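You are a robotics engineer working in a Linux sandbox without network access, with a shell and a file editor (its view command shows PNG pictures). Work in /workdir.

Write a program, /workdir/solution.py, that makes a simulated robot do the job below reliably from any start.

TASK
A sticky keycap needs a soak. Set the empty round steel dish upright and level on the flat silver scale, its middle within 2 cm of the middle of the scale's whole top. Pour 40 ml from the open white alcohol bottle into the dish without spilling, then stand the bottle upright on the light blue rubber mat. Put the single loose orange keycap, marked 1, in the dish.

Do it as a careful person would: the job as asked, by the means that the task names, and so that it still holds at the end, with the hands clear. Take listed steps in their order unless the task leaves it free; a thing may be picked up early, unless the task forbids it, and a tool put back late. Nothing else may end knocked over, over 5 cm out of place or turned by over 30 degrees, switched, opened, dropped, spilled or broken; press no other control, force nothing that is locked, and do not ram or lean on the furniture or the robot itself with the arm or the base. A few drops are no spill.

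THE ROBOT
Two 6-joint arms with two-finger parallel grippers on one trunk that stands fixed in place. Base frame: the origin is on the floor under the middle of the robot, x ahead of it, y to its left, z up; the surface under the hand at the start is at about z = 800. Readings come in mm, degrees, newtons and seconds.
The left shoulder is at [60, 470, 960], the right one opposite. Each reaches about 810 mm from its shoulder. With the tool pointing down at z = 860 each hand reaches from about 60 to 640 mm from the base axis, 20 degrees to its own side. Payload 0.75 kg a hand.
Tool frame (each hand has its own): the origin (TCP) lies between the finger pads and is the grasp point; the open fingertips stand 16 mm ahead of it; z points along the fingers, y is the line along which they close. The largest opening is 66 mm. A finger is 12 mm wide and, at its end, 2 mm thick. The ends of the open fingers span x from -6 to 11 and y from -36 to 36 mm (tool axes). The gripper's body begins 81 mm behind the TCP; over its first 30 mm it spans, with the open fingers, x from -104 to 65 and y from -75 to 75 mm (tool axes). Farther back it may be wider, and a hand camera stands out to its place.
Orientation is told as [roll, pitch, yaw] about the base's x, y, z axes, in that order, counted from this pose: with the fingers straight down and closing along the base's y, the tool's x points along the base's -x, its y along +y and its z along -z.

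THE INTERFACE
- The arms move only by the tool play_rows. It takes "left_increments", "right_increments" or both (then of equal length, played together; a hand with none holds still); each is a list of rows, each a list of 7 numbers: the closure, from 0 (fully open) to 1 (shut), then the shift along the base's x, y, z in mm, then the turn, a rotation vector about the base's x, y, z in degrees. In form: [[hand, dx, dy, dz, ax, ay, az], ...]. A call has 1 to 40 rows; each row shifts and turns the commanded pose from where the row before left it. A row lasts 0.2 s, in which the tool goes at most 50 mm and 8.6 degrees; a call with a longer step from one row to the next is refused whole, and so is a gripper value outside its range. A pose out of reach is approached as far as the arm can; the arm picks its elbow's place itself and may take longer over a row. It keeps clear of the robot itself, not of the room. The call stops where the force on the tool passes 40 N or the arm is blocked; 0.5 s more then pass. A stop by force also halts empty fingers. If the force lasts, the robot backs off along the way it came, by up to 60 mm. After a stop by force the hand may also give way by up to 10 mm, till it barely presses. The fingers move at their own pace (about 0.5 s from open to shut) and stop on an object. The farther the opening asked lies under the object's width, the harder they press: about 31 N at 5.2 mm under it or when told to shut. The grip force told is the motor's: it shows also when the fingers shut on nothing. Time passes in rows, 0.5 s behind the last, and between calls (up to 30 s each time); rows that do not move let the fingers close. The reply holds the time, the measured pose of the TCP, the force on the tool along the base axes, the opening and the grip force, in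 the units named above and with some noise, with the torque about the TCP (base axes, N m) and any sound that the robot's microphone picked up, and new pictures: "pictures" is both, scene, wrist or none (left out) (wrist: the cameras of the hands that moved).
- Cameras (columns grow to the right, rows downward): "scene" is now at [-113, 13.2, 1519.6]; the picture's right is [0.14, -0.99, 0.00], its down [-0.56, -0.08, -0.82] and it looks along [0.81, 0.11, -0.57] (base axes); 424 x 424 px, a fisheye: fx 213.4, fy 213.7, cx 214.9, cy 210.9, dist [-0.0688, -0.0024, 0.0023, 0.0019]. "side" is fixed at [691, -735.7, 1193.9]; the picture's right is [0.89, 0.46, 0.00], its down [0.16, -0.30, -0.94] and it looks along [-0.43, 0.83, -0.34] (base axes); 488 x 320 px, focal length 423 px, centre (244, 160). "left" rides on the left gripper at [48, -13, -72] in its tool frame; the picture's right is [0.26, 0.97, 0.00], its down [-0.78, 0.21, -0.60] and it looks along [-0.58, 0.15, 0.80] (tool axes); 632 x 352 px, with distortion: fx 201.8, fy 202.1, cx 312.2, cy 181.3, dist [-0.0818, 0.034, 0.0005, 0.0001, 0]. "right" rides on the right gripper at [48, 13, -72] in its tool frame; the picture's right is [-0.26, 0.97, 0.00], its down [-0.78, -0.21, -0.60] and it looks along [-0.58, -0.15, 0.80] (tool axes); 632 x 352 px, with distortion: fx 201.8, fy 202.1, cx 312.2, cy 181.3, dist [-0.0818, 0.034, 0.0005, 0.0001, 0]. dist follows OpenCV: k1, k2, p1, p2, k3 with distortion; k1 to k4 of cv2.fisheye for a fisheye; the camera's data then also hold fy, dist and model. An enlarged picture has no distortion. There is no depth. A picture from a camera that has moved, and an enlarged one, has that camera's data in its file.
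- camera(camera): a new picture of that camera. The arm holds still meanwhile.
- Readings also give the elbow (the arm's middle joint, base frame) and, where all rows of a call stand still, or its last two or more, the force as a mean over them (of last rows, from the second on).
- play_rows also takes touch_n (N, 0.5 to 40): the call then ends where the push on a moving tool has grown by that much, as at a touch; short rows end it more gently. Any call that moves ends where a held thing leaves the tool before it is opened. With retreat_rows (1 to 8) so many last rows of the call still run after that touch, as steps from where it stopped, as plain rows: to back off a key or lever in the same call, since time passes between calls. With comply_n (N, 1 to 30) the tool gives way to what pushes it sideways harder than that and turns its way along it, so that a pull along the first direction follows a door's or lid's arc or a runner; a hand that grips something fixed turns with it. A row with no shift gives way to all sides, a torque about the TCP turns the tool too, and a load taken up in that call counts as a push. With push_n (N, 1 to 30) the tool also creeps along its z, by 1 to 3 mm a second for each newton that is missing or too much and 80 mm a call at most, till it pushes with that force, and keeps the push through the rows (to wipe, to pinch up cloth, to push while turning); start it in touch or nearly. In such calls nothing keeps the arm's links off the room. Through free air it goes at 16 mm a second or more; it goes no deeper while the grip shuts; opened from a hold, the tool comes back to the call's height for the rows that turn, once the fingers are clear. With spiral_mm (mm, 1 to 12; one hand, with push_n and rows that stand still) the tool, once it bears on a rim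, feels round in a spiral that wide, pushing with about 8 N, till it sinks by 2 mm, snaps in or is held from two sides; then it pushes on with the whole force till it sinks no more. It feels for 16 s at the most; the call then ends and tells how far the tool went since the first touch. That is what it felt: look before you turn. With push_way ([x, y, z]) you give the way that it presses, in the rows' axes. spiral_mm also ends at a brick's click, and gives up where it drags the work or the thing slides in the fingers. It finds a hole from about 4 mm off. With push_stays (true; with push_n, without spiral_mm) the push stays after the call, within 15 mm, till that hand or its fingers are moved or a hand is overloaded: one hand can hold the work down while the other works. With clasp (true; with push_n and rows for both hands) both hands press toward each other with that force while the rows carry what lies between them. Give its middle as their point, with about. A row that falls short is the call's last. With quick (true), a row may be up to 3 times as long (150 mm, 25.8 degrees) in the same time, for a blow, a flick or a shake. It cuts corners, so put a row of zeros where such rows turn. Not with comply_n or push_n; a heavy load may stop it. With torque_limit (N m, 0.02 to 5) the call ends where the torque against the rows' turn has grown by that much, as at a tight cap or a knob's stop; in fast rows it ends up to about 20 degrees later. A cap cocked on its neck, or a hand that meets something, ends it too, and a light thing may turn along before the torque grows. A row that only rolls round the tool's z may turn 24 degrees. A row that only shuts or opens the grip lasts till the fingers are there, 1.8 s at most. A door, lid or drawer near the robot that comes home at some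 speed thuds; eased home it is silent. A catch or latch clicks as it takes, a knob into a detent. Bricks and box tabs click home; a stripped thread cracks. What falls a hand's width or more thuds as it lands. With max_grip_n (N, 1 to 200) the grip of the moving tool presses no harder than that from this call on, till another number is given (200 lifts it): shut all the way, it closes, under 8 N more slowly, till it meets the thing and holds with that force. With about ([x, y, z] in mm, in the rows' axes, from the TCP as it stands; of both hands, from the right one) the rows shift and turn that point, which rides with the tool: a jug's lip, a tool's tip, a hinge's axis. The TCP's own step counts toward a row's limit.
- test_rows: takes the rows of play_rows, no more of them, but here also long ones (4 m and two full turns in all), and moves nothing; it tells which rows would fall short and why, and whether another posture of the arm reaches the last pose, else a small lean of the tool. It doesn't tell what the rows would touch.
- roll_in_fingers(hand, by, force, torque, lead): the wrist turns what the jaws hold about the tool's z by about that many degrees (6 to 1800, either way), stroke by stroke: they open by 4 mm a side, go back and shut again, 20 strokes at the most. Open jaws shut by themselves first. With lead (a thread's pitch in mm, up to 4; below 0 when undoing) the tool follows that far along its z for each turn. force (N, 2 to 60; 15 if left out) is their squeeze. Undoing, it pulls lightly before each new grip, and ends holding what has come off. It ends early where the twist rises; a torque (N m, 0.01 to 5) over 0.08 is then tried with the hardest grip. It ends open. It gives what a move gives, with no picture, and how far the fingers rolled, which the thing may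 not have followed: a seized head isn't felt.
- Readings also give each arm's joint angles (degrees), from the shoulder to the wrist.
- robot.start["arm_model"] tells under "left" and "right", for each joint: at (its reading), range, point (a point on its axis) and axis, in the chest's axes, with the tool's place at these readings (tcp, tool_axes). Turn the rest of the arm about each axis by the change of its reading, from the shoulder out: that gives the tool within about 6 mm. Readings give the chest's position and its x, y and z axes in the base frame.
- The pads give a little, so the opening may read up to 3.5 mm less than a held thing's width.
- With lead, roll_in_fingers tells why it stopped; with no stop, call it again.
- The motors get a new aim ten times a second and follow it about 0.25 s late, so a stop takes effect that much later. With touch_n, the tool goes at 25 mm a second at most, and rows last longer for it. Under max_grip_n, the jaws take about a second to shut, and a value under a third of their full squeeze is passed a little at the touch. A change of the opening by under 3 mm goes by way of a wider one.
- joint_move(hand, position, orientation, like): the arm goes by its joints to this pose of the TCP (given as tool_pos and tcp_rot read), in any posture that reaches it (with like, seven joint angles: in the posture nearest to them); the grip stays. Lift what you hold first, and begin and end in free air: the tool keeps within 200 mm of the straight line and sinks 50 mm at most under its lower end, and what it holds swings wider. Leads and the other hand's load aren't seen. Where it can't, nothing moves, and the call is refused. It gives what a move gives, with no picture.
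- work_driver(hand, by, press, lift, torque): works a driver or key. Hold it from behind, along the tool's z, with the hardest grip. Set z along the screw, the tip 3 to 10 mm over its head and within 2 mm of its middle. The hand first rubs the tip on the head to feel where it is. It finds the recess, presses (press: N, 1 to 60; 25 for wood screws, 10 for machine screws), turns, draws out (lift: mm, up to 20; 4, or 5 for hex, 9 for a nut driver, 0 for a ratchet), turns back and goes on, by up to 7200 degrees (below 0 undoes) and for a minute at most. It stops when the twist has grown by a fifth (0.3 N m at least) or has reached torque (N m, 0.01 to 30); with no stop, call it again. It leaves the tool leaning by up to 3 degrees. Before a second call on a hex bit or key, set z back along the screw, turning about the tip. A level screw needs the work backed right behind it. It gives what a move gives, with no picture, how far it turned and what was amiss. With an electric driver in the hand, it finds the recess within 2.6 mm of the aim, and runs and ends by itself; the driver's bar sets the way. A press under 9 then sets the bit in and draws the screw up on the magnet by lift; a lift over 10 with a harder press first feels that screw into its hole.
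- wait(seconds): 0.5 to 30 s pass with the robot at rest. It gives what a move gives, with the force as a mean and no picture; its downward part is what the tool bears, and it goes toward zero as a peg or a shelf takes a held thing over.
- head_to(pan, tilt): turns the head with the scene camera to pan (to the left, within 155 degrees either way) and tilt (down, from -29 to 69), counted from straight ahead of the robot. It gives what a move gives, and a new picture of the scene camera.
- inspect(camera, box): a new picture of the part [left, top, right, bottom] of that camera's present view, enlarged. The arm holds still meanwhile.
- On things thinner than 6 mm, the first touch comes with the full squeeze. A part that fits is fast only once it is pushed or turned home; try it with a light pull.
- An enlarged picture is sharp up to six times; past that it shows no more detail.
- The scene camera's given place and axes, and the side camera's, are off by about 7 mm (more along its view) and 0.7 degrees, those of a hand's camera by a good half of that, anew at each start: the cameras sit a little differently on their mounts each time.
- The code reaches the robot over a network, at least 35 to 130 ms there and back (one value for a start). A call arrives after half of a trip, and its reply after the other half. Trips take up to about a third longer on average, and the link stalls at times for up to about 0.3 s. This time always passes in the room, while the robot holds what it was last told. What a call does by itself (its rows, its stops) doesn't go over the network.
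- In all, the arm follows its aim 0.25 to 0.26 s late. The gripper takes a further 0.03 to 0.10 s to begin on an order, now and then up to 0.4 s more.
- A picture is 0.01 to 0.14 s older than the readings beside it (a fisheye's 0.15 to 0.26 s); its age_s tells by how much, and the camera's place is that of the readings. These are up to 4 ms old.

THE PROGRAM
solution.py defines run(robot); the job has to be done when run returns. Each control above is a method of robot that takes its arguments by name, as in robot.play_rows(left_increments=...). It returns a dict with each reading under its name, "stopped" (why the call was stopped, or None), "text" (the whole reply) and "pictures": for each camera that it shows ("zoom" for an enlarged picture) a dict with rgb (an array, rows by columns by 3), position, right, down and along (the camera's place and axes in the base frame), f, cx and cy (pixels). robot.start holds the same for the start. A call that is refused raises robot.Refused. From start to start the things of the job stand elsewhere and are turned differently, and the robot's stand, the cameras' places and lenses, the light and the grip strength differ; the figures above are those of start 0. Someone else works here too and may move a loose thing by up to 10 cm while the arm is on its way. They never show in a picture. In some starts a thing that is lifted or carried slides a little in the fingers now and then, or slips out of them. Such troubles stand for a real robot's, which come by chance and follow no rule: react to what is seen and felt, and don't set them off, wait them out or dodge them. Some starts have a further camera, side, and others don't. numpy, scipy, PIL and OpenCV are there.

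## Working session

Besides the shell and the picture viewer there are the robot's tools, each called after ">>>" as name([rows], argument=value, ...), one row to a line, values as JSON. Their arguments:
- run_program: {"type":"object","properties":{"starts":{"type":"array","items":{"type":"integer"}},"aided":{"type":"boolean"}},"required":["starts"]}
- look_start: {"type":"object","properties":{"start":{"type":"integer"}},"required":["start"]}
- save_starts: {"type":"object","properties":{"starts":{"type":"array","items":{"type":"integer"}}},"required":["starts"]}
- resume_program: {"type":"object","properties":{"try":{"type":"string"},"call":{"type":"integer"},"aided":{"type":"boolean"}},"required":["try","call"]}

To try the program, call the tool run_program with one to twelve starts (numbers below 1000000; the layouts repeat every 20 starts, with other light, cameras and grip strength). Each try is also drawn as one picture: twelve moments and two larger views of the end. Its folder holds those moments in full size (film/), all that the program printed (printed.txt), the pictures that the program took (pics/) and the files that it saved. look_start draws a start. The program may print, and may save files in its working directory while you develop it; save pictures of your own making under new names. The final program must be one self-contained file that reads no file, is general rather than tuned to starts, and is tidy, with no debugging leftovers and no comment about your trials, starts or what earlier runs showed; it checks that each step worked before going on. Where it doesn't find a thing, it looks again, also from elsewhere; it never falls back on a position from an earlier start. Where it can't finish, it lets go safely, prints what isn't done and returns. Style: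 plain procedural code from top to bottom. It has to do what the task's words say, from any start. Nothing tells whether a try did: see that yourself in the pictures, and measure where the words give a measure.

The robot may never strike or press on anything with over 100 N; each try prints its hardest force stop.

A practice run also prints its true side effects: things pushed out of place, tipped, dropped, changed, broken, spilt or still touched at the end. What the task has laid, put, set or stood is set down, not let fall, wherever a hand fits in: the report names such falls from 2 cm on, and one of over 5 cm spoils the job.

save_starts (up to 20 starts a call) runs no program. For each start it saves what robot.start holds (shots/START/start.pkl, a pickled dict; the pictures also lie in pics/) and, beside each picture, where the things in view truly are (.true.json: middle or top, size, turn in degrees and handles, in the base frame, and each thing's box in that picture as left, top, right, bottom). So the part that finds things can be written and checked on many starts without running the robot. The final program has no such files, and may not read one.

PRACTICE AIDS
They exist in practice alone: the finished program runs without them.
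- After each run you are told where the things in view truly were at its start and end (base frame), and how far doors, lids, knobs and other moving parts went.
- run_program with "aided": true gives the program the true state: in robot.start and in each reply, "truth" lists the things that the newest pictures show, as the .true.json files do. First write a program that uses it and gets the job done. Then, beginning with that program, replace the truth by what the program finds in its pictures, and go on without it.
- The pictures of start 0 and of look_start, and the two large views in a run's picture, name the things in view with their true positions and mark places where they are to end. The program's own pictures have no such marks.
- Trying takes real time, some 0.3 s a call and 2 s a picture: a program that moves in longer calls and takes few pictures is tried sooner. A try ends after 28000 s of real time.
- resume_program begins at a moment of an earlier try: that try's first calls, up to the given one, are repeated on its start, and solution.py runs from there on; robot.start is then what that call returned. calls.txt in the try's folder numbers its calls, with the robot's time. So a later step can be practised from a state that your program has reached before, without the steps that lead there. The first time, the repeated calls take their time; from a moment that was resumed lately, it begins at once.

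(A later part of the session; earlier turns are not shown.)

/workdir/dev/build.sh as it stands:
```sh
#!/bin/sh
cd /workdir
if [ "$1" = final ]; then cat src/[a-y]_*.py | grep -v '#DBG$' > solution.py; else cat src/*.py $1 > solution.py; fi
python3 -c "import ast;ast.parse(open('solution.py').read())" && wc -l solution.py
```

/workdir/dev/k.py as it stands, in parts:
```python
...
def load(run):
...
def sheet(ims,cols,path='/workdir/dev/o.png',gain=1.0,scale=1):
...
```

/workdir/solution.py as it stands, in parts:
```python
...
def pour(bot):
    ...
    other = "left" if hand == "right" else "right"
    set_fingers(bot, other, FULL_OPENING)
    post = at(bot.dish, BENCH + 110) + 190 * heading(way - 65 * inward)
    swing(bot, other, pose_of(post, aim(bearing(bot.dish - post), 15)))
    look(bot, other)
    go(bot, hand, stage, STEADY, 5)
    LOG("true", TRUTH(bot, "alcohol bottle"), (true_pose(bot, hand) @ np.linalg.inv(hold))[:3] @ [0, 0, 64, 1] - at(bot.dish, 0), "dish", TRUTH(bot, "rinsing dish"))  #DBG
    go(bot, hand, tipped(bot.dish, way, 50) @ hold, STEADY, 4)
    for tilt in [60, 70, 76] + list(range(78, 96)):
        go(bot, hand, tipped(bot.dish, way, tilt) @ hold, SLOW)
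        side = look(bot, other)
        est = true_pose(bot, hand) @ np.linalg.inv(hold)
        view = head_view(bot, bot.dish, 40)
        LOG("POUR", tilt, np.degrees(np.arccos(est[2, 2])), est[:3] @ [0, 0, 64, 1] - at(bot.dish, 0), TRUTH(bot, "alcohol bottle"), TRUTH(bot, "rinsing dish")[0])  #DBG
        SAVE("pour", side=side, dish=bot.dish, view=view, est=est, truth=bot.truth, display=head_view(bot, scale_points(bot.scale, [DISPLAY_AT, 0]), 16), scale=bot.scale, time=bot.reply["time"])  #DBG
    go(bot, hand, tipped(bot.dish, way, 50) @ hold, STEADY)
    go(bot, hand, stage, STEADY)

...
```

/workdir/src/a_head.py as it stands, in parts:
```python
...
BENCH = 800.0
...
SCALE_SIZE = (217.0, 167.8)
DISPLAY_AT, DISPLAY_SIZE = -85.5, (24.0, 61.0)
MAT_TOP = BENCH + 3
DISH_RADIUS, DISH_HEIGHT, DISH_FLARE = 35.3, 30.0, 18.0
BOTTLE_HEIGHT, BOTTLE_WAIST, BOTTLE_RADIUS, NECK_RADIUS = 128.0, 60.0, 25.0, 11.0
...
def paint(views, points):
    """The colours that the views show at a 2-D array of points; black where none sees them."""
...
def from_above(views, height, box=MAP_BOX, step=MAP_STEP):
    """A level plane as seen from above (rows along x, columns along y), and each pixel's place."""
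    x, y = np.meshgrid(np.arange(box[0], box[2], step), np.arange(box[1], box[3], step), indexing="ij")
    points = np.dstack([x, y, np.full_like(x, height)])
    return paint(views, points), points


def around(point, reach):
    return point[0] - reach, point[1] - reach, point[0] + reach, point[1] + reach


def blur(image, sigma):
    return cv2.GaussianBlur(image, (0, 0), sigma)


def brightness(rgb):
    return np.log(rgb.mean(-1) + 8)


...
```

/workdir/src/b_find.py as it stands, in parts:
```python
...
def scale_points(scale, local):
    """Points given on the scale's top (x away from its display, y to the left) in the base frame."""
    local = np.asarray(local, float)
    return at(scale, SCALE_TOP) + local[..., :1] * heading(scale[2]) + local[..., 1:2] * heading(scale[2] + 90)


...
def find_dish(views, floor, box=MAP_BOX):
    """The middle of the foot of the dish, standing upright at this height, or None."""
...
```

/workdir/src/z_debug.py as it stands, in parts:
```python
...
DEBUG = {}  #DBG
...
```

```bash
cd /workdir && sed -n '/^dish/,$p' $(ls -d runs/* | tail -1)/log.txt | cut -c1-200 | awk '/POUR/{p=1} (!p && /^left/) || /POUR/ || (p && /look/ && n++%7==0)'; python3 - <<'E'
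exec(open('/workdir/dev/k.py').read())
K=load('011')
P=[k for k in K if k.tag=='pour']
def disp(view,scale):
    x,y=np.meshgrid(DISPLAY_AT+np.arange(16,-16,-0.5),np.arange(38,-38,-0.5),indexing='ij')
    return paint([view],scale_points(scale,np.dstack([x,y])))
sheet([disp(k.display,k.scale) for k in P],7,path='dev/o.png')
sheet([P[i].side['rgb'] for i in (0,6,12,20)],2,path='dev/o2.png')
E
```

```text
left fingers 66.00 65.70 0.10
left t 95.20 rows 33 to [393.7 242.8 910. ] miss [-2.4  0.5 -5.8 -0.1  1.3 -0.4] F [ 3.6 -1.2  6.9] j [-26.  11. 107. -17.  60.  82.] w 65.70 
left look [-0.8 -0.8  1.  -0.1  0.1  0. ] offset [  2.  -11.4   1.2] [-0.2  0.   3.5]
left look [ 0.3 -0.3  0.1  0.  -0.   0. ] offset [  2.3 -11.7   1.3] [-0.2  0.1  3.5]
POUR 60 59.73 [ 52.3 -40.5 883.2] ([407.0, 31.0, 889.0], 61, [833.0, 945.0]) [350.0, 69.0, 833.0]
left look [ 0. -0.  0.  0.  0.  0.] offset [  2.3 -11.7   1.3] [-0.2  0.1  3.5]
POUR 70 70.01 [ 53.7 -41.6 876.8] ([408.0, 29.0, 884.0], 71, [836.0, 932.0]) [350.0, 69.0, 833.0]
POUR 76 76.04 [ 55.4 -43.6 878.5] ([410.0, 27.0, 886.0], 77, [843.0, 928.0]) [350.0, 69.0, 833.0]
POUR 78 77.65 [ 54.6 -43.2 877.7] ([409.0, 28.0, 885.0], 79, [844.0, 926.0]) [350.0, 69.0, 833.0]
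POUR 79 79.30 [ 56.4 -42.6 879.4] ([411.0, 29.0, 887.0], 80, [848.0, 926.0]) [350.0, 69.0, 833.0]
POUR 80 79.84 [ 55.1 -42.6 879.1] ([409.0, 28.0, 887.0], 81, [848.0, 926.0]) [350.0, 69.0, 833.0]
POUR 81 80.77 [ 54.6 -41.7 880.5] ([409.0, 29.0, 888.0], 82, [850.0, 926.0]) [350.0, 69.0, 833.0]
POUR 82 82.55 [ 55.4 -43.3 880.5] ([409.0, 28.0, 888.0], 84, [852.0, 924.0]) [350.0, 69.0, 833.0]
left look [ 0.   0.1 -0.  -0.1  0.  -0. ] offset [  2.2 -11.5   1.1] [-0.2  0.1  3.5]
POUR 83 82.82 [ 55.3 -43.2 880.1] ([409.0, 28.0, 888.0], 84, [852.0, 924.0]) [350.0, 69.0, 833.0]
POUR 84 83.85 [ 54.7 -43.4 881. ] ([409.0, 28.0, 889.0], 85, [854.0, 924.0]) [350.0, 69.0, 833.0]
POUR 85 85.04 [ 55.5 -42.4 882.2] ([409.0, 29.0, 890.0], 86, [857.0, 923.0]) [350.0, 69.0, 833.0]
POUR 86 86.11 [ 55.1 -42.4 881.6] ([409.0, 29.0, 889.0], 87, [857.0, 922.0]) [350.0, 69.0, 833.0]
POUR 87 87.04 [ 55.  -43.3 883. ] ([409.0, 29.0, 891.0], 88, [860.0, 922.0]) [350.0, 69.0, 833.0]
POUR 88 87.66 [ 54.9 -42.2 882.8] ([409.0, 30.0, 891.0], 89, [861.0, 922.0]) [350.0, 69.0, 833.0]
POUR 89 89.12 [ 55.  -41.6 883.9] ([409.0, 30.0, 892.0], 90, [862.0, 922.0]) [350.0, 69.0, 833.0]
left look [ 0.  0. -0. -0.  0. -0.] offset [  2.1 -11.6   1.2] [-0.2  0.1  3.5]
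POUR 90 90.10 [ 54.7 -42.8 884.5] ([408.0, 29.0, 893.0], 91, [862.0, 924.0]) [350.0, 69.0, 833.0]
POUR 91 90.94 [ 53.7 -42.5 883.6] ([407.0, 30.0, 892.0], 92, [860.0, 924.0]) [350.0, 69.0, 833.0]
POUR 92 91.95 [ 54.1 -42.2 884.2] ([407.0, 30.0, 893.0], 93, [860.0, 926.0]) [350.0, 69.0, 833.0]
POUR 93 93.14 [ 53.4 -41.9 885.3] ([407.0, 31.0, 894.0], 94, [860.0, 928.0]) [350.0, 69.0, 833.0]
POUR 94 94.15 [ 53.7 -42.2 885.9] ([407.0, 30.0, 895.0], 95, [859.0, 930.0]) [350.0, 69.0, 833.0]
POUR 95 94.99 [ 54.2 -41.9 884.3] ([407.0, 31.0, 893.0], 96, [857.0, 929.0]) [350.0, 69.0, 833.0]
```

View /workdir/dev/o.png

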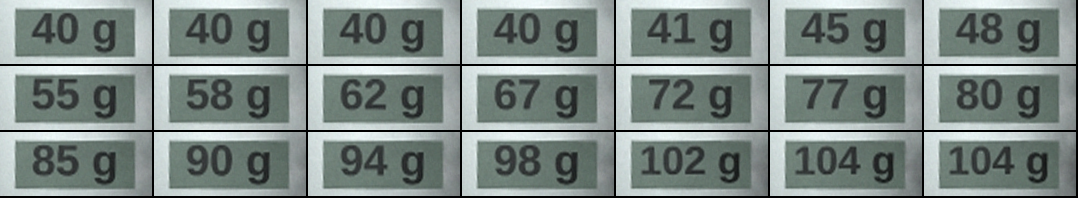

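View /workdir/dev/o2.png

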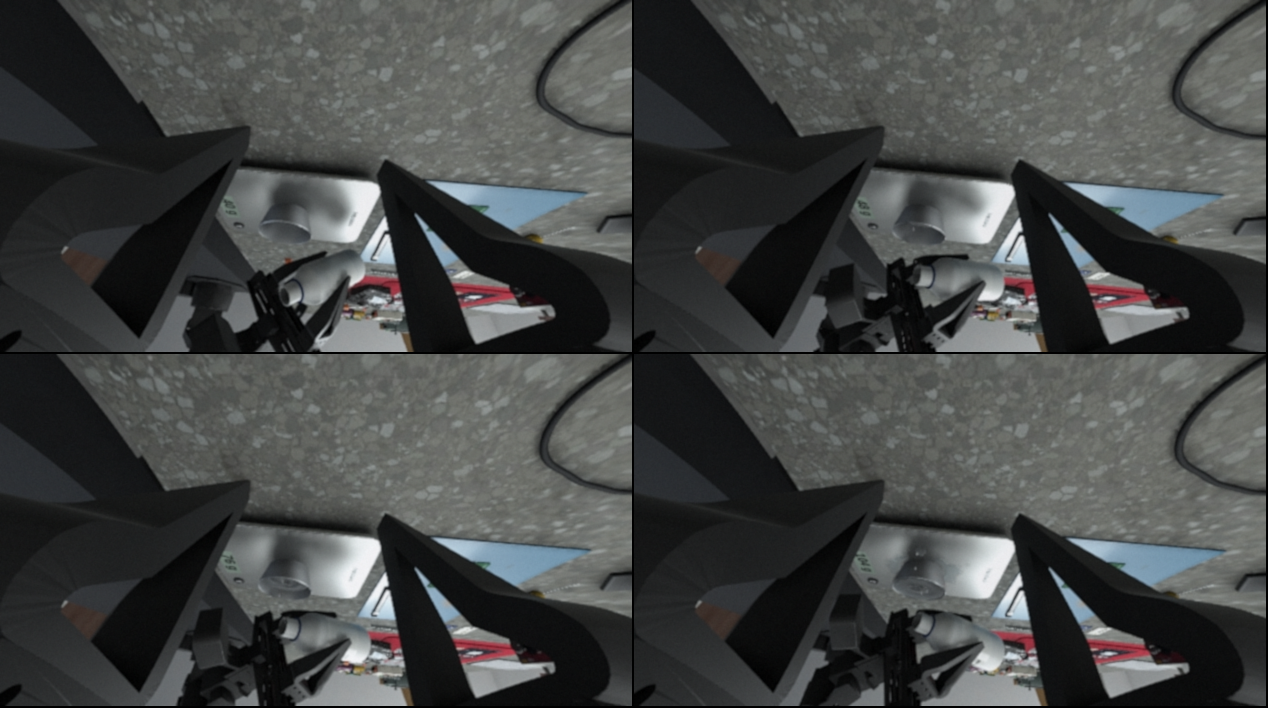

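```bash
cd /workdir && dev/build.sh && sed -i 's/list(range(78, 96))/list(range(78, 91))/; s/tipped(bot.dish, way, tilt) @ hold, SLOW/tipped(bot.dish + [60, 30, 0], way, tilt) @ hold, SLOW/' solution.py && grep -n "60, 30, 0" solution.py
```

```text
822 solution.py
791:        go(bot, hand, tipped(bot.dish + [60, 30, 0], way, tilt) @ hold, SLOW)
```

>>> run_program(starts=[0], aided=true)

```text
start 0: the program ran to its end; ended at 165 s after 125 calls; force stops 0; side effects: spilled 58 ml or g; alcohol is still touched; something was spilt; picture: runs/012_start0/film.png
truly, at the start (base frame, mm): rinsing dish middle [269.0, 287.0, 815.0], turned -34.0 degrees; parts scale pan top [368.0, 70.0, 818.0], turned -90.0 degrees; alcohol bottle middle [384.0, -64.0, 864.0], turned 58.0 degrees; silicone mat middle [590.0, 0.0, 801.0], turned -89.0 degrees; number keycap middle [330.0, -200.0, 804.0], turned -90.0 degrees; dish top [269.0, 287.0, 804.0], turned -34.0 degrees; parts scale tare button middle [264.0, 15.0, 819.0], slid to -0.0 (shut 0.0, open 2.0); parts scale middle [350.0, 70.0, 809.0], turned -90.0 degrees; board brush middle [515.0, -50.0, 807.0], turned -84.0 degrees; pair of tweezers middle [600.0, -212.0, 804.0], turned -6.0 degrees; leg middle [592.0, -217.0, 804.0], turned to -0.0 degrees (shut 0.0, open 4.0); green row board middle [590.0, 70.0, 805.0], turned -87.0 degrees
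truly, at the end (base frame, mm): rinsing dish middle [350.0, 69.0, 833.0], turned -43.0 degrees; parts scale pan top [368.0, 70.0, 818.0], turned -90.0 degrees; alcohol bottle middle [425.0, 13.0, 931.0], turned 58.0 degrees; silicone mat middle [590.0, 0.0, 801.0], turned -89.0 degrees; number keycap middle [330.0, -200.0, 804.0], turned -90.0 degrees; dish top [350.0, 69.0, 822.0], turned -43.0 degrees; parts scale middle [350.0, 70.0, 809.0], turned -90.0 degrees; board brush middle [515.0, -50.0, 807.0], turned -84.0 degrees; parts scale tare button middle [264.0, 15.0, 819.0], slid to -0.0 (shut 0.0, open 2.0); green row board middle [590.0, 70.0, 805.0], turned -87.0 degrees; iron lead middle [677.0, 282.0, 807.0]; pair of tweezers middle [600.0, -212.0, 804.0], turned -6.0 degrees; leg middle [592.0, -217.0, 804.0], turned to -0.0 degrees (shut 0.0, open 4.0); lid middle [630.0, 440.0, 808.0], turned -90.0 degrees; solder wire dispenser middle [728.0, 30.0, 807.0], turned 82.0 degrees; led board middle [720.0, -190.0, 802.0], turned -95.0 degrees
truly, parts that move: parts scale tare button slides from 0 (shut) to 2 (open) mm: -0 at the start, -0 to -0 on the way, -0 at the end; leg turns from 0 (shut) to 4 (open) degrees: -0 at the start, -0 to -0 on the way, -0 at the end; solder spool turns from 0 (shut) to 360 (open) degrees: 0 at the start, 0 to 0 on the way, 0 at the end
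```

```bash
cd /workdir && grep POUR $(ls -d runs/* | tail -1)/log.txt | tail -3 | cut -c1-200; python3 - <<'E'
exec(open('/workdir/dev/k.py').read())
K=load('012')
P=[k for k in K if k.tag=='pour']
def disp(view,scale):
    x,y=np.meshgrid(DISPLAY_AT+np.arange(16,-16,-0.5),np.arange(38,-38,-0.5),indexing='ij')
    return paint([view],scale_points(scale,np.dstack([x,y])))
L=[k for k in load('011') if k.tag=='look' and k.hand=='left']
ims=[]
for k in L[1:3]:
    f=find_dish([k.view],BENCH,around([274,280],60))
    box=around(f,45)
    for hgt in (3,30):
        rgb,pts=from_above([k.view],BENCH+hgt,box,0.3)
        r=np.hypot(*(pts-f)[...,:2].transpose(2,0,1))
        for R in ((24,28) if hgt<10 else (35.3,)): rgb[(abs(r-R)<0.15)&((np.arctan2(*(pts-f)[...,:2].transpose(2,0,1))*10).astype(int)%2==0)]=(255,0,0)
        ims.append(rgb)
sheet(ims+[disp(P[-1].display,P[-1].scale)],5)
E
```

```text
POUR 88 88.01 [114.1 -13.9 879.9] ([470.0, 59.0, 887.0], 88, [857.0, 917.0]) [350.0, 69.0, 833.0]
POUR 89 88.97 [115.6 -11.8 884. ] ([471.0, 61.0, 891.0], 89, [862.0, 920.0]) [350.0, 69.0, 833.0]
POUR 90 90.17 [114.  -12.6 881.5] ([470.0, 60.0, 888.0], 90, [860.0, 916.0]) [350.0, 69.0, 833.0]
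```

View /workdir/dev/o.png

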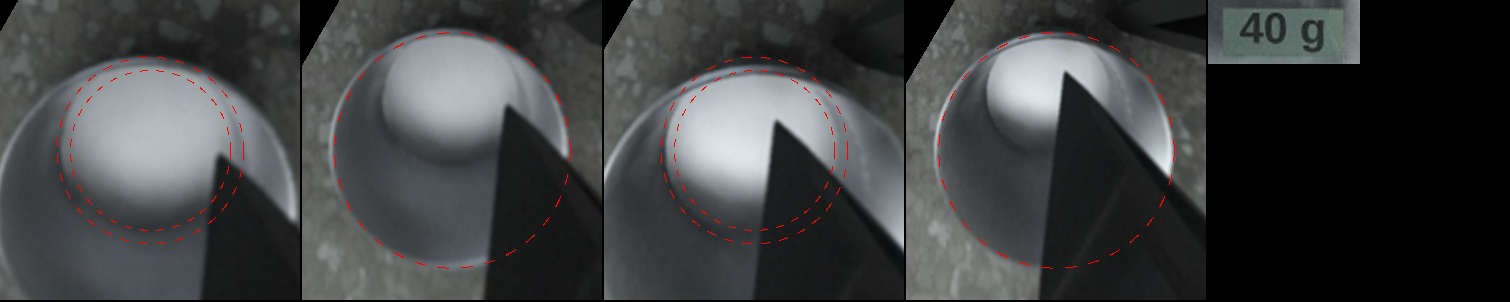

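```bash
cd /workdir && cat >> src/b_find.py <<'E'


def digit_cell(view, scale, middle, size):
    """The darkness of the display around the place of one digit."""
    x, y = np.meshgrid(np.arange(21, -22, -1) * size / 2, np.arange(17, -18, -1) * size / 2, indexing="ij")
    return -blur(brightness(paint([view], scale_points(scale, np.dstack([x + DIGITS_AT, y + middle])))), 1.0)


def read_display(view, scale):
    """The grams that the scale shows, or None."""
    ink = np.float32([[" .+#".index(mark) for mark in row.ljust(90)] for row in DIGIT_SHAPES])
    shapes = [cv2.resize(ink[:, 9 * digit:9 * digit + 8], (24, 33)) for digit in range(10)]
    readings = []
    for size, middles in [(1, [10.3]), (1, [16.3, 4.3]), (0.9, [20.5, 9.6, -1.3])]:
        cells = [digit_cell(view, scale, middle, size) for middle in middles]
        fits = np.array([[cv2.matchTemplate(cell, shape, cv2.TM_CCOEFF_NORMED).max() for shape in shapes]
                         for cell in cells])
        readings.append((fits.max(1).min(), int("".join(map(str, fits.argmax(1))))))
        DEBUG.setdefault("fits", {})[len(middles)] = np.sort(fits, axis=1)[:, -2:]  #DBG
    quality, grams = max(readings)
    DEBUG.update(display=readings)  #DBG
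    return grams if quality > 0.8 else None
E
cat > dev/digits.py <<'E'
exec(open('/workdir/dev/k.py').read())
DIGITS_AT=-83.5
import os
data=[(k.display,k.scale,v) for k,v in zip([k for k in load('011') if k.tag=='pour'],[40,40,40,40,41,45,48,55,58,62,67,72,77,80,85,90,94,98,102,104,104])]
if os.path.exists('/workdir/dev/digit_data.pkl'): data+=pickle.load(open('/workdir/dev/digit_data.pkl','rb'))
acc={d:[] for d in range(10)}
for view,scale,v in data:
    if not 10<=v<100: continue
    # align on the g
    cells=[digit_cell(view,scale,m,1) for m in (16.3,4.3,-14.2)]
    g=cells[2]
    if 'g0' not in globals(): g0=g[5:-5,5:-5].copy()
    _,_,_,(j,i)=cv2.minMaxLoc(cv2.matchTemplate(g,g0,cv2.TM_CCOEFF_NORMED))
    for c,d in zip(cells,str(v)):
        t=c[i:i+33,j:j+24]; lo,hi=np.percentile(t,[10,92]); acc[int(d)].append(np.clip((t-lo)/(hi-lo),0,1))
T={d:np.mean(a,0) for d,a in acc.items() if a}
if 3 not in T:
    T[3]=T[8].copy(); T[3][11:23,:8]=0
rows=['']*11
for d in range(10):
    s=cv2.resize(T[d],(8,11),interpolation=cv2.INTER_AREA)
    for r in range(11): rows[r]+=''.join(' .+#'[int(np.clip(round(x*3.2-.1),0,3))] for x in s[r])+' '
txt='DIGIT_SHAPES = [\n'+''.join('    "%s",\n'%r[:-1] for r in rows)+']\n'
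print(txt,{d:len(a) for d,a in acc.items()})
import re
s=open('/workdir/src/a_head.py').read()
if 'DIGIT_SHAPES' in s: s=re.sub(r'DIGIT_SHAPES = \[\n.*?\n\]\n',lambda m:txt,s,flags=re.S)
else: s=s.replace('MAT_TOP = ',txt+'MAT_TOP = ').replace('DISPLAY_AT, DISPLAY_SIZE = -85.5, (24.0, 61.0)','DISPLAY_AT, DISPLAY_SIZE, DIGITS_AT = -85.5, (24.0, 61.0), -83.5')
open('/workdir/src/a_head.py','w').write(s)
exec(txt)
worst=[]
for view,scale,v in data:
    r=read_display(view,scale); f=DEBUG['fits'][len(str(v))]
    worst.append((round(float((f[:,1]-f[:,0]).min()),2),round(float(f[:,1].min()),2),v,r,round(float(sorted(DEBUG['display'])[-2][0]),2)))
print(sorted(worst)[:12], [w for w in worst if w[2]!=w[3]], min(w[1] for w in worst), max(w[4] for w in worst))
E
sed -i 's/DISH_FLARE = 35.3, 30.0, 18.0/DISH_FLARE = 35.3, 30.0, 15.0/' src/a_head.py; python3 dev/digits.py
```

```text
DIGIT_SHAPES = [
    "  .++.      ++.     .++.     .++.       .+.   .+++++    ..+.   .++++++.   .++.     .++.  ",
    " .##+#.   .+##.    +#++#+   +#++#+     .##+   +#++++   .+#+#+  .+##+##.  +#++#+   +#+##. ",
    " ++..+#   +++#.   .++. +#. .#+  +#.    +##+   ++       +#. ++      .+#. .#+  +#. .#+ .+#.",
    ".#+  +#.    .#.    .   +#.  ++  +#.   +#.#+   #+...   .#+          .#.  .#+  +#. .#+  +#.",
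    ".#+  +#.    .#.       .#+    .++#+   .#..#+  .#####+  .#++++.     .#+    +#++#+  .#+  +#+",
    ".#+  +#.    +#.      .##.    .#+#+   ++ .#+  .++..##. .##++##.    +#.    .##+#+   ##++##+",
    ".#+  +#.    +#+     .##.        +#. .#...#+       +#+ .#+  +#.   .##    .#+  +#.  .+#++#.",
    ".#+  +#.    +#.    .#+.     ..  .#+ +######+  .   .#+ .#+  .#.   .#+    .#+  .#+      +#.",
    " +#..##    .+#+.. .##....  .#+  +#. ....+#+. .#+..+#.  ##..+#.   +#.    .#+  +#.  ++..## ",
    " .####.   ######+ .######.  +####+.     .#+   +####+   .####+    ##.     +####+.  +####. ",
    "  .++.    .......  .......   .++.        ..    ....     ....     ..       .++.     ....  ",
]
 {0: 6, 1: 1, 2: 2, 3: 0, 4: 8, 5: 5, 6: 2, 7: 4, 8: 5, 9: 3}
[(0.12, 0.92, 58, 58, 0.51), (0.12, 0.94, 98, 98, 0.44), (0.13, 0.92, 85, 85, 0.41), (0.13, 0.94, 48, 48, 0.44), (0.14, 0.94, 80, 80, 0.47), (0.14, 0.95, 62, 62, 0.32), (0.14, 0.95, 67, 67, 0.4), (0.17, 0.95, 40, 40, 0.43), (0.18, 0.91, 102, 102, 0.88), (0.18, 0.92, 104, 104, 0.89), (0.18, 0.93, 45, 45, 0.39), (0.18, 0.93, 55, 55, 0.46)] [] 0.91 0.89
```

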